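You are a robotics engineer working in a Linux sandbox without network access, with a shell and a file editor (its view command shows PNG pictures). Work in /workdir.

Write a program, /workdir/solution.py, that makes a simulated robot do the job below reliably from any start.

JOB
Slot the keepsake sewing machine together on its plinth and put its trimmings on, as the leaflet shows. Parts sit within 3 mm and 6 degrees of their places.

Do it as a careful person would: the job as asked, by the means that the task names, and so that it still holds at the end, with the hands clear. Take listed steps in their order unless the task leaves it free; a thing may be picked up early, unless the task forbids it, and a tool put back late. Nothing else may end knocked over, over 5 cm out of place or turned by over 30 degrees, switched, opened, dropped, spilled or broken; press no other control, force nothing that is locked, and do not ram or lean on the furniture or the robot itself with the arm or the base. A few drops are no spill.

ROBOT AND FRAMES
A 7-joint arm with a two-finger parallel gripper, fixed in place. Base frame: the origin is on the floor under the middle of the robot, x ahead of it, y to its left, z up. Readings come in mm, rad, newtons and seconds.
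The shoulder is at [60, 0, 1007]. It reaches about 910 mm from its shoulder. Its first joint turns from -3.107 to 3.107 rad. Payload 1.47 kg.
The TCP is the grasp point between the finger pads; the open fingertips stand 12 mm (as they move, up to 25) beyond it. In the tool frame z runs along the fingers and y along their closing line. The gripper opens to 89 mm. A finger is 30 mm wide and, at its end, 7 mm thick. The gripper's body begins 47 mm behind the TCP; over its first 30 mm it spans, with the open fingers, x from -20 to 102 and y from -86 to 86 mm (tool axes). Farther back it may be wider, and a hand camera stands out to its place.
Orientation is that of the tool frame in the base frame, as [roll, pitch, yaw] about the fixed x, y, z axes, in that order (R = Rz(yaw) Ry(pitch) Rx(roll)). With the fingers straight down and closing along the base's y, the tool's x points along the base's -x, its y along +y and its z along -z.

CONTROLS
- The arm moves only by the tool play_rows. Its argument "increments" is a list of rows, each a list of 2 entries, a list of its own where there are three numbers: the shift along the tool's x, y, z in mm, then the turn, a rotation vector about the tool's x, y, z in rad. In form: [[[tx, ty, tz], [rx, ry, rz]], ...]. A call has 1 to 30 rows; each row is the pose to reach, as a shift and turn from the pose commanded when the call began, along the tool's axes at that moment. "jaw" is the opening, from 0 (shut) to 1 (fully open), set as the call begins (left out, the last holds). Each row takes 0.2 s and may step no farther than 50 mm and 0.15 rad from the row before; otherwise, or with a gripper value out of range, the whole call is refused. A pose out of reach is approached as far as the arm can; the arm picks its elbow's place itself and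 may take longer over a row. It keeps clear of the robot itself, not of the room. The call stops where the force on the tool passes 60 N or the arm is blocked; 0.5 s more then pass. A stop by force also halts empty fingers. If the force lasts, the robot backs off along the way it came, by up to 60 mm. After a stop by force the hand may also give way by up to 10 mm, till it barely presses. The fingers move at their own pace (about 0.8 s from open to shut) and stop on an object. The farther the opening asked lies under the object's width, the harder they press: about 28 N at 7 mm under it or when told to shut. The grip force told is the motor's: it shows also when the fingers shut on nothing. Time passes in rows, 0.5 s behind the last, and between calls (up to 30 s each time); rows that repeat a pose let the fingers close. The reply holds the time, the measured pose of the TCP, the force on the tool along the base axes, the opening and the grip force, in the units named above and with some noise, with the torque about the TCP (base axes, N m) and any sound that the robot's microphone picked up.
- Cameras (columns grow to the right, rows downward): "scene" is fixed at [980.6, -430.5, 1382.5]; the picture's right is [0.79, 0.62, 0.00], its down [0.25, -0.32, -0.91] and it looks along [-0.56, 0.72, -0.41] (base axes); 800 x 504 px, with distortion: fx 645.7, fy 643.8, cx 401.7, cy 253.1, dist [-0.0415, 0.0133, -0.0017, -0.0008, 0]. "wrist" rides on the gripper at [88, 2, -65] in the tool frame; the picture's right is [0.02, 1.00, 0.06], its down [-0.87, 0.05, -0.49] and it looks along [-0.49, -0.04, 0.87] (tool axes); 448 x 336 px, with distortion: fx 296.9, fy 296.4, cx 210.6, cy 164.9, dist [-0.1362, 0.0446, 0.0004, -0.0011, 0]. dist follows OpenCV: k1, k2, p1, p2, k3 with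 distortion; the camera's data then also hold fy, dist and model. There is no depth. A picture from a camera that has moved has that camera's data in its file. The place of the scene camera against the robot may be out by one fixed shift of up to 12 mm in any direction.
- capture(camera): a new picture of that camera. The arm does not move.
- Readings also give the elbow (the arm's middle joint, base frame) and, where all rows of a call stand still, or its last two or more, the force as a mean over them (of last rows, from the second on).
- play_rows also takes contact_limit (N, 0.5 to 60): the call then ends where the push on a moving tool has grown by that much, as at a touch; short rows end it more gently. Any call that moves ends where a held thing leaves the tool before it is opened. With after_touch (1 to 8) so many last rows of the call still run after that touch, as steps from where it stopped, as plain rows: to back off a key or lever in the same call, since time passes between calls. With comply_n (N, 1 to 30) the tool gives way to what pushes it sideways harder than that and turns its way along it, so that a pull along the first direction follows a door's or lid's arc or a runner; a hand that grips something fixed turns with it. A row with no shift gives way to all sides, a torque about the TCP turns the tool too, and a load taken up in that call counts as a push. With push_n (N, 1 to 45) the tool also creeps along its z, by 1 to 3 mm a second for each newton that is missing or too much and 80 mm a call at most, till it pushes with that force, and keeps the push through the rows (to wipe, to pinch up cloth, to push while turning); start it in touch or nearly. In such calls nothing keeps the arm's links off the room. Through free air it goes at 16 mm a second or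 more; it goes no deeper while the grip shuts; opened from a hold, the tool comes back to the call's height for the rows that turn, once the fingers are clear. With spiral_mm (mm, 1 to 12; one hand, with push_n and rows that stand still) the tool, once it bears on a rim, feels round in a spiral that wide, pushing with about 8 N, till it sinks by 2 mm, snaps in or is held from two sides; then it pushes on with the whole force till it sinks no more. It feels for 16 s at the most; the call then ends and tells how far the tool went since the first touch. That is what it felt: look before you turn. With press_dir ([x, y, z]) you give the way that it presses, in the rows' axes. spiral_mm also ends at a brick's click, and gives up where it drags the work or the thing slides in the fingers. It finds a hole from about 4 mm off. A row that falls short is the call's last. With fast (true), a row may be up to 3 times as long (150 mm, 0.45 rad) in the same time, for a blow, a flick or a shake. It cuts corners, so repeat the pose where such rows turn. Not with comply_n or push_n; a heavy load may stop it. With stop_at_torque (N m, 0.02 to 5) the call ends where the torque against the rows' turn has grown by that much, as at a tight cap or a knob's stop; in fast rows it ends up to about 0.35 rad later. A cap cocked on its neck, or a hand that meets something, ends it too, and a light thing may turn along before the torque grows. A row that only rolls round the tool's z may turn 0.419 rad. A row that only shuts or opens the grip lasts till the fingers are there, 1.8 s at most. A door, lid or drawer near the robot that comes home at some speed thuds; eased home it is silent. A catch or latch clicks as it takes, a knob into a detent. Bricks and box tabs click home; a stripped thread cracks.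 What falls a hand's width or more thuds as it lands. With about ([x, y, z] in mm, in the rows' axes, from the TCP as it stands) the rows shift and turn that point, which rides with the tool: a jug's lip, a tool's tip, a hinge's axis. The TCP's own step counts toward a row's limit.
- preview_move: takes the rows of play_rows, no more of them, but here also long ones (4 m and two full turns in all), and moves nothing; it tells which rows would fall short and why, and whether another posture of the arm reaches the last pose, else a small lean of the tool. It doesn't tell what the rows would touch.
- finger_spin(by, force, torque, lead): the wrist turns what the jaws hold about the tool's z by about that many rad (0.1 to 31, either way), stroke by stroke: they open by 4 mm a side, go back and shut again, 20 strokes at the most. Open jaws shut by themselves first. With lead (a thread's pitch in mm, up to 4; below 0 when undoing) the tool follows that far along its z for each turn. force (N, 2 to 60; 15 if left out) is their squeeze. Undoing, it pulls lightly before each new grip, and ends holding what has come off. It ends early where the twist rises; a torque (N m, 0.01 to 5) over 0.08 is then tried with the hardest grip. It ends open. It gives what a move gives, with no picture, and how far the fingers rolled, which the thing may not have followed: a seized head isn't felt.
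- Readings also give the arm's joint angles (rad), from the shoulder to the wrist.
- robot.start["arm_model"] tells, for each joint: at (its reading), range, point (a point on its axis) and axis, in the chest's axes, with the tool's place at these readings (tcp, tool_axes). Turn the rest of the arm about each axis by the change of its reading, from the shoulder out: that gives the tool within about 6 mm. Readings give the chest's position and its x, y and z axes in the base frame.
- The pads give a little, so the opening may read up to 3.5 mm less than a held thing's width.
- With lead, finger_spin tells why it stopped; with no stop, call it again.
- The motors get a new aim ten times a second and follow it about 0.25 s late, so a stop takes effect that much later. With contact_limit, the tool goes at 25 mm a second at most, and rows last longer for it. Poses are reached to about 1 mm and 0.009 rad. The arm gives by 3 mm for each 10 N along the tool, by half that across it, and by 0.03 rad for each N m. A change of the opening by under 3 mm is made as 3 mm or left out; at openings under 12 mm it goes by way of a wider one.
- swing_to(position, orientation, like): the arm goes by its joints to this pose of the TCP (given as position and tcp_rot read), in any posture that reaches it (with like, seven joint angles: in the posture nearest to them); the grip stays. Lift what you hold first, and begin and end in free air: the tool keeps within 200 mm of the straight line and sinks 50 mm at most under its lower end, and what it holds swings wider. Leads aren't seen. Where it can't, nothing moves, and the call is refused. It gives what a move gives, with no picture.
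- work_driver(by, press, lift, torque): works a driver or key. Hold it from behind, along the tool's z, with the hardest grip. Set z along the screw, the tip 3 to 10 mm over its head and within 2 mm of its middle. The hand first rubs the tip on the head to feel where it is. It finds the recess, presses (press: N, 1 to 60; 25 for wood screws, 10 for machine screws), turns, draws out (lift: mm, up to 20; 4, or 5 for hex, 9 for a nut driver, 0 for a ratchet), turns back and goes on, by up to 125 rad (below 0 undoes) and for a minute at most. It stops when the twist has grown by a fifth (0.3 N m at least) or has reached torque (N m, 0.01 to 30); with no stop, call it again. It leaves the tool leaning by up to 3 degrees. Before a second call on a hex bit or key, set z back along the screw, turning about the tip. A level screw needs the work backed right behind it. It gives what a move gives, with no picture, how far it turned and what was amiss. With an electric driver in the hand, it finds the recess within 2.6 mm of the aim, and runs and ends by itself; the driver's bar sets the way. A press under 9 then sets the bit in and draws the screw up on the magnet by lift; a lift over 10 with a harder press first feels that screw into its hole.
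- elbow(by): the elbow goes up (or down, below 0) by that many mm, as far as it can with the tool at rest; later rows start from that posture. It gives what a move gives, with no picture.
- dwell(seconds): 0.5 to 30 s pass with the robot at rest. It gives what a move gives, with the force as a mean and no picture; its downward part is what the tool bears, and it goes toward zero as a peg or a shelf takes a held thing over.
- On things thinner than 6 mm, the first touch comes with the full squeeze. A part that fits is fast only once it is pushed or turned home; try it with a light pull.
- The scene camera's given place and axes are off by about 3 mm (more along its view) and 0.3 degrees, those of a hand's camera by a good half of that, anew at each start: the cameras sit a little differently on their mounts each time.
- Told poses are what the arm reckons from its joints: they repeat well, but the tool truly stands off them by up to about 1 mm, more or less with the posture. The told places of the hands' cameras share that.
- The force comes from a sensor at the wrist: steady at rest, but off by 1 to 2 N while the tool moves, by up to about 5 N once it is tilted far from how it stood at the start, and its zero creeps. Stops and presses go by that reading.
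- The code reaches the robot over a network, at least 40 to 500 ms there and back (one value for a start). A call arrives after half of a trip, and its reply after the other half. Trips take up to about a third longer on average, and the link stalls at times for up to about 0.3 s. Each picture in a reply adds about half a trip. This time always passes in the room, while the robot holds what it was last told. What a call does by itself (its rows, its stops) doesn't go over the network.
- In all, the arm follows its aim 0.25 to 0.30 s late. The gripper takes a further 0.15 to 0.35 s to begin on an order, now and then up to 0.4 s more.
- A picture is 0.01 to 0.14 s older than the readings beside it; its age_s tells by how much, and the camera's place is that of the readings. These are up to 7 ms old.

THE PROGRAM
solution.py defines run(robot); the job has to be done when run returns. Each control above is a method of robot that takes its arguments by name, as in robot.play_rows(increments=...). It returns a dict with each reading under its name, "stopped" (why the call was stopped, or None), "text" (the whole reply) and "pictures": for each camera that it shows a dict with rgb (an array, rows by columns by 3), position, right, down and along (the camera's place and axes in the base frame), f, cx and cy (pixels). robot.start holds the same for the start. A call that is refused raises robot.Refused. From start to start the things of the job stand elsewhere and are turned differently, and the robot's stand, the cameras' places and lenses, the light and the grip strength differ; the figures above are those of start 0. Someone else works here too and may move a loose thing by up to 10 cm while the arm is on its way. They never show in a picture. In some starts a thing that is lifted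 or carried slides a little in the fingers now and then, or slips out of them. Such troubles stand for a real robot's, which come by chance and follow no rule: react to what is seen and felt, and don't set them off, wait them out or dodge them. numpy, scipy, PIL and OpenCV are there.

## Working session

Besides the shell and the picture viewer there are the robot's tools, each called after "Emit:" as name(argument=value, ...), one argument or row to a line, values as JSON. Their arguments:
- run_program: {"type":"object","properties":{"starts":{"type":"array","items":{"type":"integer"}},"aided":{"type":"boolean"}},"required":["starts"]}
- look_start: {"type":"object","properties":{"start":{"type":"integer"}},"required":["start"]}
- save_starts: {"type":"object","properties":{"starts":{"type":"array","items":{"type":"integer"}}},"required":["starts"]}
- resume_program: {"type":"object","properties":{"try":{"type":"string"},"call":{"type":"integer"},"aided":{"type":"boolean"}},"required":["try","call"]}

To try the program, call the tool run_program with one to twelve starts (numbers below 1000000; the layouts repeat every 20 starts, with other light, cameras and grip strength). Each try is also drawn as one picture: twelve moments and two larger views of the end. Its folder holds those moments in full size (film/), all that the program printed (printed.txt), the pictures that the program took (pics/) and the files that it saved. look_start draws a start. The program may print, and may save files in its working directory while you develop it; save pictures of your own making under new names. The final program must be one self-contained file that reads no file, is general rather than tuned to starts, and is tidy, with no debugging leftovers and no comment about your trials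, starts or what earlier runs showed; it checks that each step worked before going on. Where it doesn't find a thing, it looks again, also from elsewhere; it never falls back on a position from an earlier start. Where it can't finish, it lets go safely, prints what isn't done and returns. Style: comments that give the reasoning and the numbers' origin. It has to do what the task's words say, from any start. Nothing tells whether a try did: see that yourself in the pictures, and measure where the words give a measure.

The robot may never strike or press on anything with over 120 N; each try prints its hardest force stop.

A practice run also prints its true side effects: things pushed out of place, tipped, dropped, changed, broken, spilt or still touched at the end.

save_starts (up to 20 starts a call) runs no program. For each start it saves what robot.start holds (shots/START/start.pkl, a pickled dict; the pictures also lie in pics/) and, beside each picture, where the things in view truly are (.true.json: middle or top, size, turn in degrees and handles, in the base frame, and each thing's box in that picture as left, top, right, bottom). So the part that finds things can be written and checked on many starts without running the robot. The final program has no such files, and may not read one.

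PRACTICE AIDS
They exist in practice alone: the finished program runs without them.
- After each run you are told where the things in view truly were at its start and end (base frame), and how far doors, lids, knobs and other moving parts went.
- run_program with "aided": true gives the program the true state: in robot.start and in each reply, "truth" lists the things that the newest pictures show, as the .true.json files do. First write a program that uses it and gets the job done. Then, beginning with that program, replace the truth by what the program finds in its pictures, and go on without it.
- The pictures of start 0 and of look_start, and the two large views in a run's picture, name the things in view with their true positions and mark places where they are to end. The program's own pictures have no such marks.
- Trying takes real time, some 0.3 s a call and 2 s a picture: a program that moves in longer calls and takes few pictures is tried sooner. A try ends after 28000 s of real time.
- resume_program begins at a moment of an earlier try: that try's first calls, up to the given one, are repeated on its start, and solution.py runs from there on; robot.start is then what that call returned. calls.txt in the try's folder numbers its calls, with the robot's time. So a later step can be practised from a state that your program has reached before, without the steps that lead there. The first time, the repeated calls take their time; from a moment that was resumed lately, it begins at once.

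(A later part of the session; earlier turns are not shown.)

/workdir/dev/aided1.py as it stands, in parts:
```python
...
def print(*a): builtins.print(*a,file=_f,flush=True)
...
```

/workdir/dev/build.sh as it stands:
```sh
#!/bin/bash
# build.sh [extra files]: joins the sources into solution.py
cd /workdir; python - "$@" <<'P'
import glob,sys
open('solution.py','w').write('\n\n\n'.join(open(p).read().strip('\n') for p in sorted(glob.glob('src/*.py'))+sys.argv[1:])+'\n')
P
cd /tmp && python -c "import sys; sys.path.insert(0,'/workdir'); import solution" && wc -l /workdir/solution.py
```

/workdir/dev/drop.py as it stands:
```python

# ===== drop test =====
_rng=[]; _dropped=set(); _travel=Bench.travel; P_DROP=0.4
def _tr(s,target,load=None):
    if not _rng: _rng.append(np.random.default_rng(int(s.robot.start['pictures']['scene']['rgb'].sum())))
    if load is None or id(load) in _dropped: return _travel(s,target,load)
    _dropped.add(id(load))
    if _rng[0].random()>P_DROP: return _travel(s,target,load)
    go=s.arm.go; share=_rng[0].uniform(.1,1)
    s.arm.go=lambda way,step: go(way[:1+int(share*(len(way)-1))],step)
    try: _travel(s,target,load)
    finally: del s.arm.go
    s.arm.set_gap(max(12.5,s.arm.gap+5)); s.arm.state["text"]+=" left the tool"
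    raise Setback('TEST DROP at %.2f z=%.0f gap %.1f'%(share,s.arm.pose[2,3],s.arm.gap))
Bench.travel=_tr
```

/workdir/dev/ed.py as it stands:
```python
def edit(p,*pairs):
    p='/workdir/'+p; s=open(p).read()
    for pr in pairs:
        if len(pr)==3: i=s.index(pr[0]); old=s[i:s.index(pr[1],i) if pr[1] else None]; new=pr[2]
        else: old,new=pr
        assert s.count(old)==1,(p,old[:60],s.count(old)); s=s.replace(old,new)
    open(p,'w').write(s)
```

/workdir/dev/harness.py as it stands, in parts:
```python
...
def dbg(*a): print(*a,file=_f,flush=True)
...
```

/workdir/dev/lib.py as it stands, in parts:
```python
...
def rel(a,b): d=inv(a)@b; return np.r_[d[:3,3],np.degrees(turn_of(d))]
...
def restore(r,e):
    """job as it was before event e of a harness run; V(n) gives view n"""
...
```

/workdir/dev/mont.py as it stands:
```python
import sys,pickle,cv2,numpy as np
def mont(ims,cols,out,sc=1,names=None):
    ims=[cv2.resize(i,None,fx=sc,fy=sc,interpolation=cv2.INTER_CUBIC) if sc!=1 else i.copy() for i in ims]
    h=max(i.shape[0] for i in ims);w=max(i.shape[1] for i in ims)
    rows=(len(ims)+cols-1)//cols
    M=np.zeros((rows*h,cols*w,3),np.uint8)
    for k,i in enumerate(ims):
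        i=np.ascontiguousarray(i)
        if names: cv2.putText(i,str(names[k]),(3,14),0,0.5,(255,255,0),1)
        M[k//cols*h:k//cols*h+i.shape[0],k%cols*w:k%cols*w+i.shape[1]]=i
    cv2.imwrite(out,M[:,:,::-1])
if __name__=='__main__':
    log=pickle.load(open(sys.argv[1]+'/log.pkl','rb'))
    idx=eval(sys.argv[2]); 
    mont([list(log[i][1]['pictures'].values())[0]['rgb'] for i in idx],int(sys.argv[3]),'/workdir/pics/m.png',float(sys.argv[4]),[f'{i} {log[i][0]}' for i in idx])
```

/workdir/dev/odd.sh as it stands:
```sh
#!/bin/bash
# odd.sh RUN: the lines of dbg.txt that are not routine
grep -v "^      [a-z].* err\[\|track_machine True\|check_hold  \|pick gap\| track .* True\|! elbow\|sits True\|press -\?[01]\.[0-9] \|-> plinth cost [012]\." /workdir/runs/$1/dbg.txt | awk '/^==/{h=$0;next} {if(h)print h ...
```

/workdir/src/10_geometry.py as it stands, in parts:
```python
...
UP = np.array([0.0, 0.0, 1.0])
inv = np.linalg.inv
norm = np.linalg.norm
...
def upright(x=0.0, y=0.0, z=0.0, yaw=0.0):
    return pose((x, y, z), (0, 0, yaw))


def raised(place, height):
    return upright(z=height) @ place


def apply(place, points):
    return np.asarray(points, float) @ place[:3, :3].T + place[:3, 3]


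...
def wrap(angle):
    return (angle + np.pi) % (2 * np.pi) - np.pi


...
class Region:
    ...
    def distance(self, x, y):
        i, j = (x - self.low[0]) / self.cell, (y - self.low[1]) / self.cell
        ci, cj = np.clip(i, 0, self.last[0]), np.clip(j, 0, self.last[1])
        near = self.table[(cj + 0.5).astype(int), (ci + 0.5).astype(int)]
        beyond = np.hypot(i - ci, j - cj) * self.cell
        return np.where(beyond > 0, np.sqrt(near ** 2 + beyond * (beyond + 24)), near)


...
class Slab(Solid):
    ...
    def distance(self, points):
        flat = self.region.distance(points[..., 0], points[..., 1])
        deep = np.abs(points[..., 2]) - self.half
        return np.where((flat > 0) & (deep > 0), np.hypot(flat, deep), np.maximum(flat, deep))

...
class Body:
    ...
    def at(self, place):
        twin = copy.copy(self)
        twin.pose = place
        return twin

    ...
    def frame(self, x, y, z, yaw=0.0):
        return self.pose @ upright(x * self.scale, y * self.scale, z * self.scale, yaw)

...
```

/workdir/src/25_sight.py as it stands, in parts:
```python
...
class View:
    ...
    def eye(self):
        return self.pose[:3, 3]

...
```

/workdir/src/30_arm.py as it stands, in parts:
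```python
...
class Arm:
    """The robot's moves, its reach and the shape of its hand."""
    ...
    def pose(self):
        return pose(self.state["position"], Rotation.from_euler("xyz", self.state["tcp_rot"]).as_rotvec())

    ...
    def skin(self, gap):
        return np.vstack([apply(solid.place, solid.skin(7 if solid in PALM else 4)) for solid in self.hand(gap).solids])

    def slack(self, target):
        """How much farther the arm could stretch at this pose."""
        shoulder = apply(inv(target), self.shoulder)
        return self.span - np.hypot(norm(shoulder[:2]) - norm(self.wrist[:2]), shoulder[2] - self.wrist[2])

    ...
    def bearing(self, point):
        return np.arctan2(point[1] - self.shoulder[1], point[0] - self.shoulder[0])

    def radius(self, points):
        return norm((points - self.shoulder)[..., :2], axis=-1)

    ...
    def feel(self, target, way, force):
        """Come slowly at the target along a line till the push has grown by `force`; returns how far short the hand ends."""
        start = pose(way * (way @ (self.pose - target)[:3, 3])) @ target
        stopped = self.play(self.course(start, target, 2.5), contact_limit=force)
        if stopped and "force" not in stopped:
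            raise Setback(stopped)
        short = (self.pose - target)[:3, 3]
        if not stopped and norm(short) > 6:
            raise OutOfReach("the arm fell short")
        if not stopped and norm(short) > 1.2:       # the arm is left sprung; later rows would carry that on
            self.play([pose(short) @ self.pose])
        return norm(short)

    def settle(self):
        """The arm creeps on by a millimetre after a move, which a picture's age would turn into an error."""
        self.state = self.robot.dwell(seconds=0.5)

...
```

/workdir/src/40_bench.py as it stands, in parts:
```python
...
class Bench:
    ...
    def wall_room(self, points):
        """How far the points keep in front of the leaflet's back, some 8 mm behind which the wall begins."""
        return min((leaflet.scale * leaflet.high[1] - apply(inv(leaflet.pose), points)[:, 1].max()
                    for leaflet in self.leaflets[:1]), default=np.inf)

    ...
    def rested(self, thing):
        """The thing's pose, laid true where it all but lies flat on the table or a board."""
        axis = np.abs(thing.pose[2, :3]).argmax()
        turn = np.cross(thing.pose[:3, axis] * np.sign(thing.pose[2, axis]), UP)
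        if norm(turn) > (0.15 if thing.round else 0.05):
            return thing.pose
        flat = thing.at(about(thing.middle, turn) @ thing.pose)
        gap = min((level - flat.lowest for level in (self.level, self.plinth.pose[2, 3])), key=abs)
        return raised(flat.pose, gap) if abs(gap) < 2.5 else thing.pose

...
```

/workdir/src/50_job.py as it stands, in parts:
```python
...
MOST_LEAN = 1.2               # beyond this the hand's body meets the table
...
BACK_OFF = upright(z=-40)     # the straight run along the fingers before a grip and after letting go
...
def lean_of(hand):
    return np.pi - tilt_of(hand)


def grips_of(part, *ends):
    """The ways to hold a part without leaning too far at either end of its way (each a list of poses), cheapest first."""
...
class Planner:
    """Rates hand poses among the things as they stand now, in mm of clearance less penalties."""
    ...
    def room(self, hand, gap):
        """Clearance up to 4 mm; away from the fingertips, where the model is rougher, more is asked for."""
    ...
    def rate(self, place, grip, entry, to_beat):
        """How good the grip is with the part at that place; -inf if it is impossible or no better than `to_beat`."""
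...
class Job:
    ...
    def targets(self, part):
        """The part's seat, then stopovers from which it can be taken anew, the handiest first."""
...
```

```bash
cd /workdir; dev/odd.sh 018_start85 190 | head -120
```

```text
     ! swing_to [] None z=922
  [e0 p12] survey level 748.2 scale 0.929 [0.48, 0.73, 0.86, 0.53, 0.42, 0.42, 0.45, 0.45, 0.66, 0.61, 0.52, 0.55, 0.51, 0.49, 0.33] err[ 0.5  0.9 -0.2] t0/0 
== side t=61 real=238 [ 0.5  0.8 -0.2  0.9 -0.5  1.2  1.3]
     press 7.6 (7.8, [0, 0, 0]) (7.6, [0, 0, 0])
     press 9.3 (9.2, [0, 0, 1]) (9.3, [0, 0, 1])
     press 8.7 (9.6, [0, 0, 1]) (8.8, [0, 0, 1]) (8.7, [0, 0, 1])
     press 9.2 (10.8, [0, 0, 1]) (10.0, [0, 0, 1]) (9.1, [0, 0, 0]) (9.3, [-1, 0, 1])
== side t=179 real=377 [ 0.6  0.4 -0.1  1.7  0.1  1.   2.2]
     press 5.5 (7.9, [0, 0, 1]) (7.2, [0, 0, 1]) (5.8, [0, 1, 1]) (5.5, [-1, 0, 1])
     press 8.6 (8.5, [0, 0, 1]) (8.6, [0, 0, 1])
     press 8.1 (8.1, [-1, 1, 0]) (8.1, [0, 0, 1])
     press 6.8 (6.9, [0, 0, 0]) (6.9, [1, 1, 0])
     press 7.7 (8.6, [0, 1, 1]) (8.0, [0, 0, 1]) (7.7, [0, 0, 1])
== head plate t=298 real=577 [ 0.2  0.4  0.3  1.8 -0.2  1.  -0.8]
     ! play_rows [] stopped in row 4: the held thing left the tool; the commanded pose is now the measured one z=864
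  SETBACK stopped in row 4: the held thing left the tool; the commanded pose is now the measured one
  [e40 p54] take_stock lost: head plate (30s)
  [e52 p57] identify head plate [422. 394. 764.] 0.76 [0.16, 0.16, 0.17, 0.76] err[-0.3 -0.3  0.6] t90/90 (12s)
  [e51 p57] hunt head plate err[-0.3 -0.3  0.1] t90/90 (25s)
  [e53 p57] transfer head plate -> plinth cost 7.6 w43 open53 lean 0.63 room 1.6
     ! swing_to [] None z=1062
     feel 3 short 5.0 [0.3, 0.5, 0.9]
     ! play_rows [] stopped in row 21: the held thing left the tool; the commanded pose is now the measured one z=870
  SETBACK stopped in row 21: the held thing left the tool; the commanded pose is now the measured one
  [e56 p65] take_stock lost: head plate (32s)
  [e68 p68] identify head plate [510. 327. 764.] 0.52 [0.04, 0.11, 0.48, 0.52] err[ 0.1 -0.3 -0.8] t68/68 (11s)
  [e67 p68] hunt head plate err[ 0.1 -0.3 -0.8] t68/68 (23s)
  [e69 p68] transfer head plate -> plinth cost 4.5 w43 open53 lean 0.56 room 3.5
     TRUTH moved slotted plinth [-3. -3.  0.] tilt 0
  SETBACK the arm fell short
  [e79 p81] identify head plate [448. 249. 764.] 0.55 [0.46, 0.46, 0.02, 0.55] err[1.  1.1 0. ] t90/90
  [e78 p81] hunt head plate err[1.  1.1 0. ] t90/90 (14s)
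  [e80 p81] transfer head plate -> plinth None
  [e81 p81] transfer head plate -> parts stand None
  [e82 p81] transfer head plate -> table cost 6.5 w39 open49 lean 0.06 room 1.3
  [e85 p85] check_hold SLID [0.53, 0.65] [-1.7 -0.1  2.  -2.4] err[ 1.4  2.6 -2.6] t90/89
  [e88 p90] identify head plate [448. 249. 764.] 0.51 [0.6, 0.6, 0.11, 0.51] err[-0.7 -0.4 -0.7] t90/90
  [e87 p90] hunt head plate err[-0.7 -0.4 -0.7] t90/90 (17s)
  [e89 p90] transfer head plate -> plinth None
  [e90 p90] transfer head plate -> parts stand None
  [e91 p90] transfer head plate -> table None
  [e92 p90] transfer head plate -> table None
  [e93 p90] transfer head plate -> table None
  SETBACK the fingers cannot get at the head plate
  [e94 p96] take_stock lost: head plate (30s)
  [e106 p99] identify head plate [447. 247. 764.] 0.44 [0.05, 0.44, 0.37, 0.13] err[-0.5 -0.9 -0.2] t90/90 (73s)
  [e105 p99] hunt head plate err[-0.5 -0.9 -0.2] t90/90 (86s)
  [e107 p99] transfer head plate -> plinth None
  [e108 p99] transfer head plate -> parts stand None
  [e109 p99] transfer head plate -> table cost 6.9 w39 open49 lean 0.25 room 1.2
  [e115 p108] identify head plate [360. 525. 764.] 0.51 [0.55, 0.6, 0.02, 0.51] err[-0.3 -0.1 -0.4] t90/90
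  [e114 p108] hunt head plate err[-0.3 -0.1 -0.4] t90/90 (10s)
  [e116 p108] transfer head plate -> plinth None
  [e117 p108] transfer head plate -> parts stand None
  [e118 p108] transfer head plate -> table cost 7.2 w39 open49 lean 0.41 room 1.1
     feel 5 short 1.2 [0.7, 0.0, 3.3]
  [e121 p112] check_hold SLID [0.42, 0.49] [-1.6 -0.1  1.4 -4.3] err[-0.3  0.5  0.5] t90/90
  [e124 p117] identify head plate [360. 525. 764.] 0.53 [0.43, 0.49, 0.03, 0.53] err[ 0.  -1.4 -0.4] t91/90
  [e123 p117] hunt head plate err[ 0.  -1.4 -0.4] t91/90
  [e125 p117] transfer head plate -> plinth None
  [e126 p117] transfer head plate -> parts stand None
  [e127 p117] transfer head plate -> table None
  [e128 p117] transfer head plate -> table None
  [e129 p117] transfer head plate -> table None
  SETBACK the fingers cannot get at the head plate
  [e130 p123] take_stock lost: head plate (19s)
  [e142 p126] identify head plate [360. 524. 764.] 0.54 [0.48, 0.08, 0.02, 0.54] err[-0.1  0.8  0.3] t90/90
  [e141 p126] hunt head plate err[-0.1  0.8  0.3] t90/90 (11s)
  [e143 p126] transfer head plate -> plinth None
  [e144 p126] transfer head plate -> parts stand None
  [e145 p126] transfer head plate -> table cost 6.7 w39 open49 lean 0.11 room 1.6
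  [e148 p130] check_hold SLID [0.46, 0.59] [-2.1 -0.2  2.3 -2.6] err[ 0.5  3.5 -2.2] t90/90
  [e151 p135] identify head plate [305. 449. 764.] 0.55 [0.6, 0.61, 0.06, 0.55] err[0.  1.1 0.2] t90/90
  [e150 p135] hunt head plate err[0.  1.1 0.2] t90/90
  [e152 p135] transfer head plate -> plinth None
  [e153 p135] transfer head plate -> parts stand None
  [e154 p135] transfer head plate -> table cost 6.7 w39 open49 lean 0.10 room 1.5
  [e157 p139] check_hold SLID [0.44, 0.6] [-2.5  0.   3.2 -3.2] err[ 0.3  3.1 -2.9] t90/89
  [e160 p144] identify head plate [305. 449. 764.] 0.52 [0.6, 0.6, 0.05, 0.52] err[-0.2 -0.4 -0.3] t90/90
  [e159 p144] hunt head plate err[-0.2 -0.4 -0.3] t90/90 (8s)
  [e161 p144] transfer head plate -> plinth None
  [e162 p144] transfer head plate -> parts stand None
  [e163 p144] transfer head plate -> table cost 7.2 w39 open49 lean 0.41 room 1.2
  [e166 p148] check_hold SLID [0.43, 0.49] [-2.5  0.1  2.7 -5. ] err[-0.5 -1.3 -3.8] t90/90
  [e169 p153] identify head plate [305. 449. 764.] 0.44 [0.05, 0.44, 0.11, 0.11] err[-0.   0.6  0.2] t90/90 (26s)
  [e168 p153] hunt head plate err[-0.   0.6  0.2] t90/90 (34s)
  [e170 p153] transfer head plate -> plinth None
  [e171 p153] transfer head plate -> parts stand None
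  [e172 p153] transfer head plate -> table cost 6.5 w39 open49 lean 0.06 room 0.6
     feel 3 short 1.2 [1.3, 1.2, 0.5]
     ! play_rows [] stopped in row 1: the held thing left the tool; the commanded pose is now the measured one z=778
  SETBACK the fingers missed the head plate
  SETBACK the head plate could not be put in its place
END t=1090 real=1358 built 2
```

View /workdir/runs/018_start85/film.png

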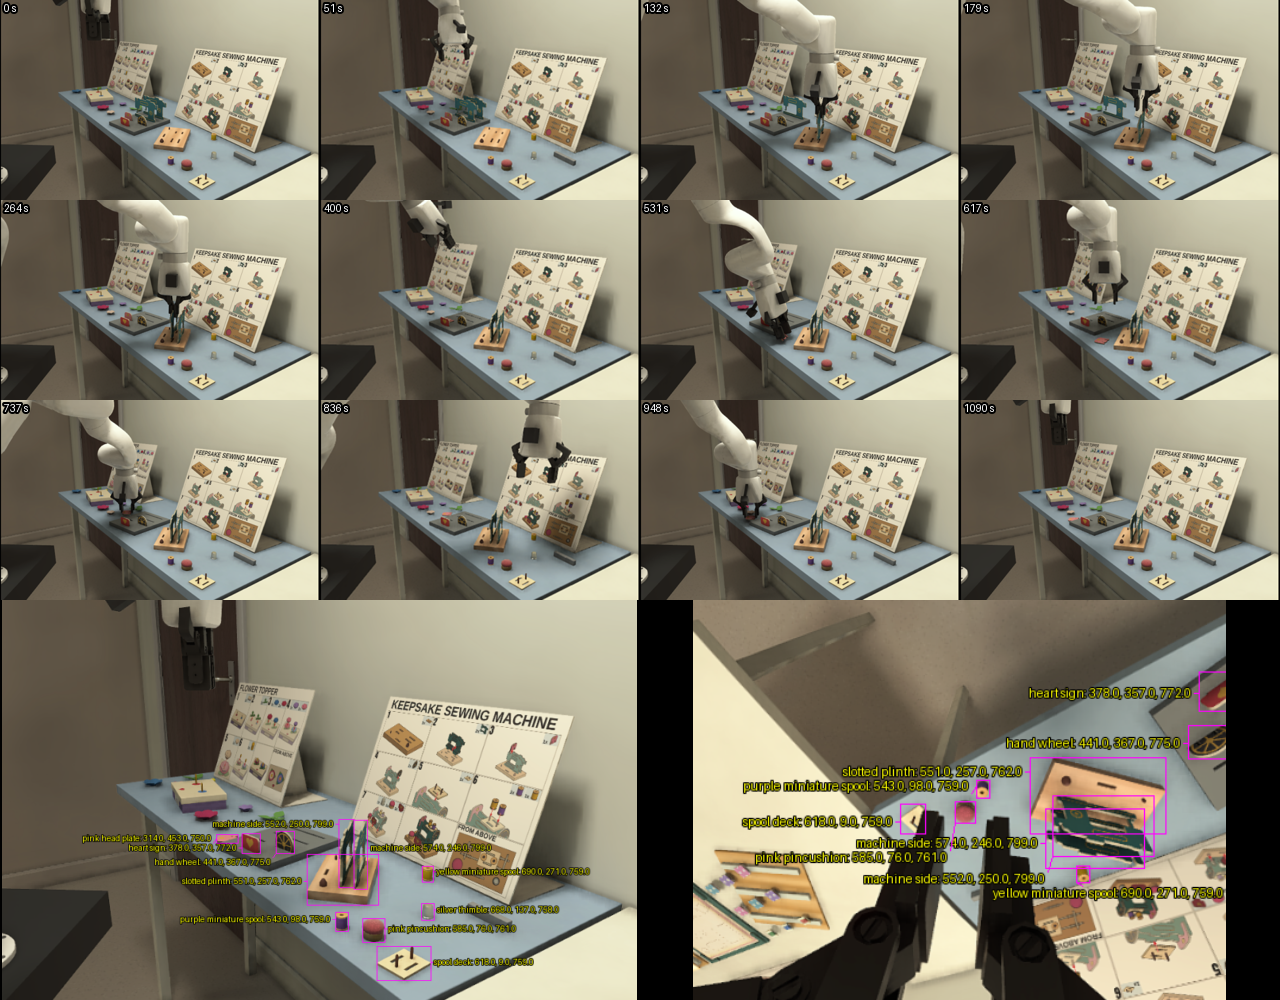

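```bash
cd /workdir/dev && cat > p6.py <<'P'
from lib import *
from collections import Counter
def why(P,place,grip,entry):
    hand,closed=place@grip.pose,round(grip.width)
    if lean_of(hand)>MOST_LEAN: return 'lean'
    if P.arm.slack(hand)<0: return 'slack'
    for k,(step,gap) in enumerate([(hand, closed)] + [(hand @ upright(z=-back), grip.opening) for back in (0, 20, 40)] + [(raised(hand, entry + 8), closed), (raised(hand, 60), closed), (raised(hand @ BACK_OFF, 40), grip.opening)]):
        if P.room(step,gap)<=0:
            sk=P.arm.skin(gap); pts=apply(step,sk)
            c=[((pts[:,2]-P.bench.level).min(),'table',(pts[:,2]).argmin()),(P.bench.wall_room(pts),'wall',0)]+[((d:=t.distance(pts)).min(),t.name,d.argmin()) for t in P.others]
            m=min(c); return f'{k}:{m[1]}:{"tip" if sk[m[2],2]>0 else "body"}'
    return 'ik' if not np.isfinite(P.rate(place,grip,entry,-np.inf)) else 'OK'
for a in sys.argv[1:]:
    r,e,i=a.split(':'); job,b,V,ev,log=restore(r,int(e)); p=b.parts[int(i)]; P=Planner(b,p)
    print(a,'lowest-level %.2f'%(p.lowest-b.level),'top dir vs radial %.2f'%wrap(np.arctan2(p.pose[1,2],p.pose[0,2])-b.arm.bearing(p.middle)),'r %.0f'%b.arm.radius(p.middle))
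    for T in job.targets(p)[:2]:
        sources=[p.pose@t for t in p.kind.twins]; goals=[T.base.pose@q for q in T.poses]; C=Counter(); alone=p.at(np.eye(4))
        for g in grips_of(p,sources,goals):
            if alone.distance(apply(g.pose,b.arm.skin(g.opening))).min()<1.5: continue
            s=sorted(why(P,q,g,12) for q in sources); s='OK' if 'OK' in s else s[0]
            if s=='0:table:tip': C[(round(g.width),s)]+=1; continue
            t=sorted(why(P,q,g,T.entry) for q in goals); t='OK' if 'OK' in t else t[0]
            C[(round(g.width),s,t)]+=1
        print('  ',T.base.name,dict(C))
P
python p6.py 018_start85:80:2 018_start85:89:2 018_start85:116:2 018_start85:152:2; grep -n "e69 \|e7[0-9] " ../runs/018_start85/dbg.txt | cut -c1-150; sed -n 1,36p ../runs/018_start85/dbg.txt | cut -c1-150
```

```text
018_start85:80:2 lowest-level -1.25 top dir vs radial 2.16 r 459
   plinth {(43, '0:table:body', 'OK'): 108, (43, '0:table:tip'): 248, (43, '0:heart sign:body', 'OK'): 4}
   parts stand {(43, '0:table:body', '0:parts stand:tip'): 60, (43, '0:table:tip'): 248, (43, '0:table:body', 'OK'): 48, (43, '0:heart sign:body', '0:parts stand:tip'): 4}
018_start85:89:2 lowest-level -2.92 top dir vs radial 2.20 r 459
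   plinth {(43, '0:table:tip'): 288, (43, '0:table:body', 'OK'): 72}
   parts stand {(43, '0:table:tip'): 288, (43, '0:table:body', '0:parts stand:tip'): 36, (43, '0:table:body', 'OK'): 36}
018_start85:116:2 lowest-level -2.51 top dir vs radial 2.11 r 606
   plinth {(43, '0:table:tip'): 288, (43, '0:table:body', 'OK'): 72}
   parts stand {(43, '0:table:tip'): 288, (43, '0:table:body', '0:parts stand:tip'): 36, (43, '0:table:body', 'OK'): 36}
018_start85:152:2 lowest-level -1.09 top dir vs radial 2.08 r 510
   plinth {(43, '0:table:body', 'OK'): 108, (43, '0:table:tip'): 252}
   parts stand {(43, '0:table:body', '0:parts stand:tip'): 60, (43, '0:table:tip'): 252, (43, '0:table:body', 'OK'): 48}
112:  [e69 p68] transfer head plate -> plinth cost 4.5 w43 open53 lean 0.56 room 3.5
113:  [e71 p70] track head plate True 0.54 err[ 2.5 -1.7 -1.8] t68/68
114:  [e70 p70] pick gap 38.8 (13s)
116:  [e72 p72] check_hold  [0.45, 0.45] [ 1.1  0.  -1.7  0.2] err[ 0.4  0.2 -3.1] t0/1
117:  [e73 p72] track_machine True 0.36 [-1.  -3.1  0.2  1.7] err[ 0.9  0.4 -0.5] t0/0
118:  [e74 p74] check_hold  [0.45, 0.45] [ 0.8 -0.  -2.   0.2] err[ 0.5  1.  -2.4] t0/1
119:  [e75 p74] track_machine True 0.33 [-0.1 -0.3  0.   0. ] err[ 0.8  0.  -0.5] t0/0
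121:  [e76 p76] check_hold  [0.38, 0.39] [-1.4 -0.   0.4 -0. ] err[ 2.1 -1.2 -2.3] t57/57
122:  [e77 p78] check_hold  [0.46, 0.46] [-1.2 -0.  -0.  -0.1] err[ 2.  -0.6 -2. ] t57/57
124:  [e79 p81] identify head plate [448. 249. 764.] 0.55 [0.46, 0.46, 0.02, 0.55] err[1.  1.1 0. ] t90/90
125:  [e78 p81] hunt head plate err[1.  1.1 0. ] t90/90 (14s)
     ! elbow ['out of reach, approached as far as the arm can: row 1'] None z=1024
     ! elbow ['out of reach, approached as far as the arm can: row 1'] None z=921
     ! elbow ['out of reach, approached as far as the arm can: row 1'] None z=922
     ! swing_to [] None z=922
  [e0 p12] survey level 748.2 scale 0.929 [0.48, 0.73, 0.86, 0.53, 0.42, 0.42, 0.45, 0.45, 0.66, 0.61, 0.52, 0.55, 0.51, 0.49, 0.33] err[ 0.5  0.9 -0.
      plinth err[-0.1 -0.2 -0.8] t0/0 
      parts stand err[ 0.6 -0.2 -0.4] t0/0 
      rest err[ 0.4 -0.1 -0.6] t90/90 
      side err[ 0.2  0.4 -0. ] t0/0 
      side err[-0.1  0.5  0.1] t0/0 
      head plate err[-0.2 -0.1 -0.7] t0/0 
      hand wheel err[ 0.1  0.3 -0.9] t0/0 
      spool deck err[ 0.   0.4 -0.6] t0/0 
      yellow spool err[-0.2  0.5 -0.6] t0/0 
      purple spool err[-0.   0.8 -0.6] t0/0 
      thimble err[-0.4  0.6 -0. ] t0/0 
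      pincushion err[-0.1  0.  -0. ] t0/0 
      heart sign err[-0.   0.1 -0.1] t0/0 (238s)
== side t=61 real=238 [ 0.5  0.8 -0.2  0.9 -0.5  1.2  1.3]
  [e1 p12] transfer side -> plinth cost 0.0 w4 open14 lean 0.00 room 4.0
  [e3 p14] track side True 0.45 err[-0.   0.6  0.4] t0/0
  [e2 p14] pick gap 3.5 (13s)
  [e4 p16] check_hold  [0.29, 0.29] [-0.2 -0.3 -0.2 -0.2] err[ 0.   0.  -0.3] t0/0
  [e5 p16] track_machine True 0.71 [0.3 0.1 0.2 0. ] err[ 0.1 -0.1 -0.6] t0/0
  [e6 p18] check_hold  [0.28, 0.28] [-0.1 -0.4 -0.2 -0.1] err[-0.1  0.   0.2] t0/0
  [e7 p18] track_machine True 0.69 [ 0.   0.  -0.1 -0. ] err[ 0.1 -0.  -0.6] t0/0
     press 7.6 (7.8, [0, 0, 0]) (7.6, [0, 0, 0])
  [e8 p20] check_hold  [0.29, 0.29] [ 0.  -0.1 -0.3 -0.1] err[ 0.4 -0.2 -0.1] t0/0
  [e9 p20] track_machine True 0.7 [0.4 0.1 0.  0.2] err[ 0.5  0.1 -0.6] t0/0
     press 9.3 (9.2, [0, 0, 1]) (9.3, [0, 0, 1])
  [e10 p22] check_hold  [0.28, 0.28] [ 0.5  0.1 -0.1  0.5] err[0.3 0.5 0.1] t0/0
  [e11 p22] track_machine True 0.71 [ 0.1 -0.  -0.2  0. ] err[ 0.5  0.1 -0.8] t0/0
     press 8.7 (9.6, [0, 0, 1]) (8.8, [0, 0, 1]) (8.7, [0, 0, 1])
  [e12 p24] check_hold  [0.28, 0.27] [-0.2 -0.3 -0.6 -0.1] err[-0.4 -0.5  0.2] t0/0
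  [e13 p24] track_machine True 0.69 [-0.6  0.2  0.2 -0. ] err[ 1.   0.3 -0.7] t0/0
     press 9.2 (10.8, [0, 0, 1]) (10.0, [0, 0, 1]) (9.1, [0, 0, 0]) (9.3, [-1, 0, 1])
```

```bash
cd /workdir/dev && python - <<'P'
from ed import edit
edit('src/40_bench.py',("        if norm(turn) > (0.15 if thing.round else 0.05):\n","        if norm(turn) * thing.radius > 4.5:       # more than the pictures can mistake a rim's height by\n"))
edit('dev/p6.py',("s='OK' if 'OK' in s else s[0]","s='OK' if 'OK' in s else s[-1]"),("t='OK' if 'OK' in t else t[0]","t='OK' if 'OK' in t else t[-1]"),("P=Planner(b,p)\n","P=Planner(b,p); print(p.pose[2,:3]); p.pose=b.rested(p)\n"))
P
python p6.py 018_start85:80:2 018_start85:89:2 018_start85:116:2 018_start85:152:2;  sed -n 36,125p ../runs/018_start85/dbg.txt | cut -c1-150 | grep -v "track [a-z ]* True" | head -70
```

```text
[-0.06 -1.    0.  ]
018_start85:80:2 lowest-level 0.00 top dir vs radial 2.16 r 459
   plinth {(43, 'lean', 'OK'): 300, (43, 'lean', 'slack'): 36, (43, 'OK', 'OK'): 16, (43, 'OK', 'slack'): 8}
   parts stand {(43, 'lean', 'slack'): 144, (43, 'lean', '0:parts stand:tip'): 68, (43, 'lean', 'OK'): 124, (43, 'OK', 'slack'): 20, (43, 'OK', '0:parts stand:tip'): 4}
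[-0.1  1.  -0. ]
018_start85:89:2 lowest-level 0.00 top dir vs radial 2.20 r 459
   plinth {(43, 'lean', 'OK'): 296, (43, 'lean', 'slack'): 36, (43, 'OK', 'OK'): 20, (43, 'OK', 'slack'): 8}
   parts stand {(43, 'lean', 'slack'): 144, (43, 'lean', '0:parts stand:tip'): 64, (43, 'lean', 'OK'): 124, (43, 'OK', 'slack'): 20, (43, 'OK', '0:parts stand:tip'): 8}
[-0.1  1.  -0. ]
018_start85:116:2 lowest-level 0.00 top dir vs radial 2.11 r 606
   plinth {(43, 'lean', 'OK'): 296, (43, 'lean', 'slack'): 36, (43, 'OK', 'OK'): 20, (43, 'OK', 'slack'): 8}
   parts stand {(43, 'lean', 'slack'): 148, (43, 'lean', '0:parts stand:tip'): 64, (43, 'lean', 'OK'): 120, (43, 'OK', 'slack'): 20, (43, 'OK', '0:parts stand:tip'): 8}
[-0.05 -1.    0.  ]
018_start85:152:2 lowest-level 0.00 top dir vs radial 2.08 r 510
   plinth {(43, 'lean', 'OK'): 296, (43, 'lean', 'slack'): 36, (43, 'OK', 'OK'): 20, (43, 'OK', 'slack'): 8}
   parts stand {(43, 'lean', 'slack'): 148, (43, 'lean', '0:parts stand:tip'): 64, (43, 'lean', 'OK'): 120, (43, 'OK', 'slack'): 20, (43, 'OK', '0:parts stand:tip'): 8}
     press 9.2 (10.8, [0, 0, 1]) (10.0, [0, 0, 1]) (9.1, [0, 0, 0]) (9.3, [-1, 0, 1])
  [e14 p26] check_hold  [0.28, 0.28] [ 0.1 -0.3 -0.1  0. ] err[-0.2 -0.1 -0. ] t0/0
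  [e15 p26] track_machine True 0.7 [ 0.5 -0.1 -0.1  0.2] err[ 0.5  0.2 -0.8] t0/0
     press 0.7 (0.7, [0, 0, 1])
  [e17 p28] track_machine True 0.66 [ 0.3 -0.3  0.1  0.1] err[ 0.7 -0.1 -0.7] t0/0
  [e16 p28] sits True 0.29 [-0.3  0.1  0.8  0.6  1.   0. ] err[-0.1  0.3 -0.1] t0/1
== side t=179 real=377 [ 0.6  0.4 -0.1  1.7  0.1  1.   2.2]
  [e18 p28] transfer side -> plinth cost 0.0 w4 open14 lean 0.00 room 4.0 (44s)
  [e19 p30] pick gap 3.5 (25s)
  [e21 p32] check_hold  [0.29, 0.29] [ 0.4 -0.1 -0.7  0.1] err[ 0.5 -0.1 -0.8] t0/0
  [e22 p32] track_machine True 0.4 [ 0.   0.1  0.6 -0.5] err[ 0.7 -0.1 -0.1] t0/0
  [e23 p34] check_hold  [0.27, 0.29] [ 3.1 -0.1 -1.5  2.1] err[-0.2 -0.4 -1.3] t0/0
  [e24 p34] track_machine True 0.4 [0.1 0.  0.8 0.2] err[ 0.9 -0.   0.7] t0/0
     press 5.5 (7.9, [0, 0, 1]) (7.2, [0, 0, 1]) (5.8, [0, 1, 1]) (5.5, [-1, 0, 1])
  [e25 p36] check_hold  [0.29, 0.3] [ 0.2 -0.1 -0.9 -0.2] err[-0.3 -0.4 -0.7] t0/1
  [e26 p36] track_machine True 0.51 [-0.5 -0.2 -1.8  0.3] err[-0.6 -0.2 -1.1] t0/0
     press 8.6 (8.5, [0, 0, 1]) (8.6, [0, 0, 1])
  [e27 p38] check_hold  [0.27, 0.28] [ 0.2 -0.1 -0.8 -0.1] err[-0.1 -0.1 -1.2] t0/0
  [e28 p38] track_machine True 0.56 [ 0.1  0.2  0.4 -0. ] err[-0.5 -0.1 -0.7] t0/0
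     press 8.1 (8.1, [-1, 1, 0]) (8.1, [0, 0, 1])
  [e29 p40] check_hold  [0.28, 0.28] [ 0.2 -0.1 -0.8 -0.1] err[-0.2 -0.5 -0.4] t0/0
  [e30 p40] track_machine True 0.57 [ 0.5 -0.1 -0.1  0.1] err[-0.  -0.1 -0.8] t0/0
     press 6.8 (6.9, [0, 0, 0]) (6.9, [1, 1, 0])
  [e31 p42] check_hold  [0.29, 0.29] [ 0.5 -0.2 -1.1 -0.2] err[-0.2 -0.6 -1.4] t0/0
  [e32 p42] track_machine True 0.52 [-2.   0.4 -0.1  0.2] err[-0.   0.2 -1. ] t0/0
     press 7.7 (8.6, [0, 1, 1]) (8.0, [0, 0, 1]) (7.7, [0, 0, 1])
  [e33 p44] check_hold  [0.28, 0.28] [ 0.5 -0.  -1.1  0. ] err[ 0.4 -0.6 -1.4] t0/0
  [e34 p44] track_machine True 0.56 [0.2 0.4 0.3 0.1] err[ 0.2  0.6 -0.7] t0/0
     press -0.4 (8.1, [0, 1, 1]) (-0.6, [1, 0, 1])
  [e36 p46] track_machine True 0.5 [-0.5 -0.4 -0.2 -0.2] err[-0.3  0.2 -0.9] t0/0
  [e35 p46] sits True 0.44 [ 0.6  0.7  1.3  0.3 -0.2  0.1] err[-0.9 -0.6 -0.3] t0/0
== head plate t=298 real=577 [ 0.2  0.4  0.3  1.8 -0.2  1.  -0.8]
  [e37 p46] transfer head plate -> plinth cost 0.6 w4 open14 lean 0.00 room 4.0
     ! elbow ['out of reach, approached as far as the arm can: row 1'] None z=877
  [e38 p48] pick gap 3.5 (13s)
     ! play_rows [] stopped in row 4: the held thing left the tool; the commanded pose is now the measured one z=864
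  SETBACK stopped in row 4: the held thing left the tool; the commanded pose is now the measured one
  [e41 p54] track_machine True 0.39 [0.3 0.2 0.3 0.1] err[-0.   0.4 -0.6] t0/0
  [e40 p54] take_stock lost: head plate (30s)
     ! elbow ['out of reach, approached as far as the arm can: row 1'] None z=892
     ! elbow ['out of reach, approached as far as the arm can: row 1'] None z=892
  [e52 p57] identify head plate [422. 394. 764.] 0.76 [0.16, 0.16, 0.17, 0.76] err[-0.3 -0.3  0.6] t90/90 (12s)
  [e51 p57] hunt head plate err[-0.3 -0.3  0.1] t90/90 (25s)
  [e53 p57] transfer head plate -> plinth cost 7.6 w43 open53 lean 0.63 room 1.6
     ! elbow ['out of reach, approached as far as the arm can: row 1'] None z=1062
     ! swing_to [] None z=1062
     feel 3 short 5.0 [0.3, 0.5, 0.9]
  [e54 p59] pick gap 39.2 (23s)
     ! play_rows [] stopped in row 21: the held thing left the tool; the commanded pose is now the measured one z=870
  SETBACK stopped in row 21: the held thing left the tool; the commanded pose is now the measured one
     ! elbow ['out of reach, approached as far as the arm can: row 1'] None z=1005
  [e57 p65] track_machine True 0.4 [-0.   0.1 -0.1 -0. ] err[-0.1  0.5 -0.6] t0/0
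  [e56 p65] take_stock lost: head plate (32s)
  [e68 p68] identify head plate [510. 327. 764.] 0.52 [0.04, 0.11, 0.48, 0.52] err[ 0.1 -0.3 -0.8] t68/68 (11s)
  [e67 p68] hunt head plate err[ 0.1 -0.3 -0.8] t68/68 (23s)
  [e69 p68] transfer head plate -> plinth cost 4.5 w43 open53 lean 0.56 room 3.5
  [e70 p70] pick gap 38.8 (13s)
     TRUTH moved slotted plinth [-3. -3.  0.] tilt 0
  [e72 p72] check_hold  [0.45, 0.45] [ 1.1  0.  -1.7  0.2] err[ 0.4  0.2 -3.1] t0/1
  [e73 p72] track_machine True 0.36 [-1.  -3.1  0.2  1.7] err[ 0.9  0.4 -0.5] t0/0
  [e74 p74] check_hold  [0.45, 0.45] [ 0.8 -0.  -2.   0.2] err[ 0.5  1.  -2.4] t0/1
  [e75 p74] track_machine True 0.33 [-0.1 -0.3  0.   0. ] err[ 0.8  0.  -0.5] t0/0
  SETBACK the arm fell short
  [e76 p76] check_hold  [0.38, 0.39] [-1.4 -0.   0.4 -0. ] err[ 2.1 -1.2 -2.3] t57/57
  [e77 p78] check_hold  [0.46, 0.46] [-1.2 -0.  -0.  -0.1] err[ 2.  -0.6 -2. ] t57/57
     press -1.3 (-1.3, [0, 1, 1])
  [e79 p81] identify head plate [448. 249. 764.] 0.55 [0.46, 0.46, 0.02, 0.55] err[1.  1.1 0. ] t90/90
  [e78 p81] hunt head plate err[1.  1.1 0. ] t90/90 (14s)
```

```bash
cd /workdir && python - <<'P'
import glob,re
from collections import defaultdict
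C=defaultdict(list)
for f in sorted(glob.glob('runs/01[5-8]_*/dbg.txt')):
    cur=None;n=0
    for l in list(open(f))+['==']:
        if l.startswith('==') or ' pick ' in l:
            if n: C[cur].append(n)
            n=0
            if l.startswith('== '): cur=l[3:l.index(' t=')]
        if l.strip().startswith('press'): n+=1
for k,v in C.items(): print(k,len(v),sorted(x for x in v if x>1))
P
awk '/capture/{n++} n>=73&&n<=75' runs/018_start85/calls.txt | cut -c1-330; cat dev/q1.py; cd dev; python q1.py 018_start85 70 77
```

```text
side 68 [2, 2, 3, 3, 3, 5, 6]
head plate 38 [2]
hand wheel 32 []
spool deck 33 []
yellow spool 29 [6]
purple spool 31 [10]
thimble 37 [16, 22]
pincushion 28 []
heart sign 28 [2]
292 515.0 s capture
293 515.3 s capture
294 517.3 s play_rows
295 520.9 s play_rows
296 525.1 s play_rows
297 526.3 s dwell
298 526.5 s capture
from lib import *
E=pickle.load(open('/workdir/runs/%s/events.pkl'%sys.argv[1],'rb')); log=load('/workdir/runs/'+sys.argv[1]); arm=Arm(FakeRobot(log[0][1]))
last=None
for e in range(int(sys.argv[2]),int(sys.argv[3])):
    ev=E[e]; arm.state=ev['state']; q=np.array(ev['state']['joint angles'])
    if last is None or abs(q-last).max()>.05: print(e,ev['tag'],q,'slack %.0f lean %.2f'%(arm.slack(arm.pose),lean_of(arm.pose)),arm.joints_for(arm.pose))
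    last=q
print(arm.ranges.T)
70 pick [ 0.51  0.34  0.24  1.84 -0.22  0.95 -1.77] slack 160 lean 0.10 [ 0.72  0.33  0.    1.84 -0.12  0.94 -1.83]
71 track [ 0.82  0.55  0.11  1.8  -0.73  1.05 -0.91] slack 160 lean 0.57 [ 0.91  0.54  0.    1.8  -0.67  1.02 -0.94]
72 check_hold [ 0.03  0.29  0.37  2.04  0.76  0.61 -1.57] slack 215 lean 0.62 [ 0.37  0.28  0.    2.02  0.89  0.67 -1.65]
74 check_hold [ 0.02  0.33  0.38  2.05  0.79  0.59 -1.66] slack 219 lean 0.63 [ 0.37  0.31  0.    2.03  0.94  0.67 -1.74]
76 check_hold [ 0.44  0.17  0.2   2.39 -0.78  0.53 -1.44] slack 305 lean 0.38 [ 0.64  0.16  0.    2.39 -0.73  0.51 -1.47]
[[-3.05 -2.02 -3.05 -0.05 -3.05 -1.66 -3.05]
 [ 3.05  2.06  3.05  3.16  3.05  3.11  3.05]]
```

```bash
cd /workdir && awk '/capture/{n++} n>=70&&n<=74' runs/018_start85/calls.txt | cut -c1-330; grep -l "" runs/01[5-8]_*/dbg.txt | while read f; do awk -v f=$f '/^==| pick /{if(n>=5)print f,cur,n,s; n=0;s=""} /^==/{cur=$2" "$3} /^ +press/{n++; s=s" "$2}' $f; done; cd dev; python - <<'P'
from lib import *
job,b,V,ev,log=restore('018_start85',74); arm=b.arm; p=b.parts[2]
print(arm.pose[:3,3], arm.state['text'][-400:])
job2,b2,_,ev2,_=restore('018_start85',76)
home=b2.plinth.frame(*p.seat)
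for tw in p.kind.twins: h=home@tw@inv(job.held); print(rel(arm.pose,raised(h,30)))
P
```

```text
281 496.8 s capture
282 498.4 s play_rows
283 501.5 s play_rows
284 503.4 s play_rows
285 504.9 s play_rows
286 509.0 s play_rows
287 510.2 s dwell
288 510.4 s capture
289 510.8 s capture
290 513.5 s play_rows
291 514.8 s dwell
292 515.0 s capture
293 515.3 s capture
294 517.3 s play_rows
295 520.9 s play_rows
296 525.1 s play_rows
297 526.3 s dwell
runs/015_start48/dbg.txt purple spool 10  15.1 15.2 15.5 15.4 14.9 15.4 15.0 14.8 15.1 -1.3
runs/016_start54/dbg.txt yellow spool 6  8.6 7.8 7.3 6.7 6.5 1.1
runs/017_start63/dbg.txt thimble t=752 22  15.6 16.1 16.0 16.0 15.9 15.8 15.7 15.9 15.9 16.5 15.8 16.0 15.9 15.4 16.0 15.8 15.9 15.3 15.6 15.8 16.1 5.4
runs/018_start85/dbg.txt side t=61 5  7.6 9.3 8.7 9.2 0.7
runs/018_start85/dbg.txt side t=179 6  5.5 8.6 8.1 6.8 7.7 -0.4
[568.4 276.6 880.7] time_s: 514.8
position: [568.4, 276.6, 880.7]
tcp_rot: [3.14, -0.63, 1.384]
ft_force: [0.4, 0.7, 0.7]
mean force: [0.47, 0.77, 0.73]
torque: [-0.17, 0.06, 0.03]
finger_gap: 38.8
gripper_force: 25.5
joint angles: [0.016, 0.326, 0.384, 2.049, 0.794, 0.586, -1.655]
elbow: [200.0, 22.1, 1269.0]
chest position: [0.0, -0.1, 1007.0]
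chest axes: [[1.0, 0.0, 0.0], [0.0, 1.0, 0.0], [0.0, 0.0, 1.0]]
[-1.77  0.11  2.01  0.17 -0.45 -0.12]
[  33.26   -0.04   27.55 -105.36   -0.12  145.7 ]
```

```bash
cd /workdir/dev && python - <<'P'
from lib import *
job,b,V,ev,log=restore('018_start85',74); p=b.parts[2]
job2,b2,_,ev2,_=restore('018_start85',76)
h=b2.plinth.frame(*p.seat)@inv(job.held)
open('t_feel.py','w').write(f'''
def run(robot):
    arm=Arm.__new__(Arm); arm.robot=robot; arm.state=robot.start
    home=np.array({h.tolist()})
    print(np.round((arm.pose-home)[:3,3],1))
    try: print(arm.feel(raised(home,-4),UP,10))
    except Setback as s: print('SETBACK',s,s.__cause__)
    print(np.round((arm.pose-home)[:3,3],1)); print(arm.state['text'])
    robot.capture(camera='wrist'); robot.capture(camera='scene')
    arm.settle(); print(np.round((arm.pose-home)[:3,3],1),arm.state['ft_force'])
''')
P
cd .. && dev/build.sh dev/t_feel.py
```

```text
1839 /workdir/solution.py
```

Emit:
resume_program(
  try="018_start85",
  call=294,
)

```text
start 85: the program ran to its end; ended at 521 s after 4 calls; force stops 0; side effects: the hand isn't clear of keep side; keep head was dropped, not set down; picture: runs/019_start85/film.png
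truly, at the start (base frame, mm): slotted plinth middle [554.0, 261.0, 762.0], turned -103.0 degrees; machine side middle [482.0, 458.0, 799.0], turned -43.0 degrees; machine side middle [450.0, 424.0, 799.0], turned -43.0 degrees; pink head plate middle [382.0, 421.0, 772.0], turned 137.0 degrees; hand wheel middle [440.0, 366.0, 775.0], turned 137.0 degrees; heart sign middle [378.0, 357.0, 772.0], turned 137.0 degrees; spool deck middle [618.0, 9.0, 759.0], turned 43.0 degrees; yellow miniature spool middle [690.0, 271.0, 759.0], turned 173.0 degrees; purple miniature spool middle [543.0, 98.0, 759.0], turned 22.0 degrees; pink pincushion middle [585.0, 76.0, 761.0], turned -36.0 degrees; silver thimble middle [668.0, 137.0, 758.0], turned -168.0 degrees
truly, at the end (base frame, mm): slotted plinth middle [553.0, 261.0, 762.0], turned -102.0 degrees; machine side middle [554.0, 254.0, 799.0], turned -102.0 degrees; machine side middle [575.0, 250.0, 799.0], turned -102.0 degrees; pink head plate middle [471.0, 280.0, 769.0], turned -169.0 degrees; hand wheel middle [438.0, 369.0, 775.0], turned 136.0 degrees; heart sign middle [376.0, 361.0, 772.0], turned 136.0 degrees; spool deck middle [618.0, 9.0, 759.0], turned 43.0 degrees; yellow miniature spool middle [690.0, 271.0, 759.0], turned 173.0 degrees; purple miniature spool middle [543.0, 98.0, 759.0], turned 22.0 degrees; pink pincushion middle [585.0, 76.0, 761.0], turned -36.0 degrees; silver thimble middle [668.0, 137.0, 758.0], turned -168.0 degrees; keepsake leaflet middle [738.0, 379.0, 889.0], turned -56.0 degrees; grey rest middle [753.0, 127.0, 756.0], turned -55.0 degrees; grey parts stand middle [427.0, 413.0, 756.0], turned -44.0 degrees; leaf spray middle [400.0, 593.0, 754.0], turned -54.0 degrees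; small cream petal ring middle [289.0, 524.0, 756.0], turned 15.0 degrees
[  1.7 -30.3  26.8]
SETBACK the arm fell short row 1 steps farther than a row can; nothing moved
[  1.7 -30.3  26.8]
time_s: 518.4
position: [570.2, 246.0, 874.8]
tcp_rot: [-2.953, -0.81, 0.859]
ft_force: [0.4, 0.6, 0.6]
torque: [-0.16, 0.08, 0.02]
finger_gap: 0.0
gripper_force: 20.5
joint angles: [-0.838, 0.661, 1.258, 2.313, 0.475, 0.044, -1.248]
elbow: [226.0, -109.9, 1227.9]
joints allow a turn about the tool's z of: [4.887, -3.142]
chest position: [0.0, -0.1, 1007.0]
chest axes: [[1.0, 0.0, 0.0], [0.0, 1.0, 0.0001], [0.0, -0.0001, 1.0]]
[  1.6 -30.   26.9] [0.6, 0.7, 0.6]
```

```bash
cd /workdir/dev && python - <<'P'
from ed import edit
edit('src/30_arm.py',("        if not stopped and norm(short) > 6:\n",
"""        # A touch in the last quarter second comes too late for a stop; the arm then gives by 0.3 mm a newton.
        if not stopped and norm(short) > 6 + 0.3 * norm(self.state["ft_force"]):
"""))
P
cd .. && dev/build.sh dev/harness.py dev/drop.py
```

```text
1933 /workdir/solution.py
```

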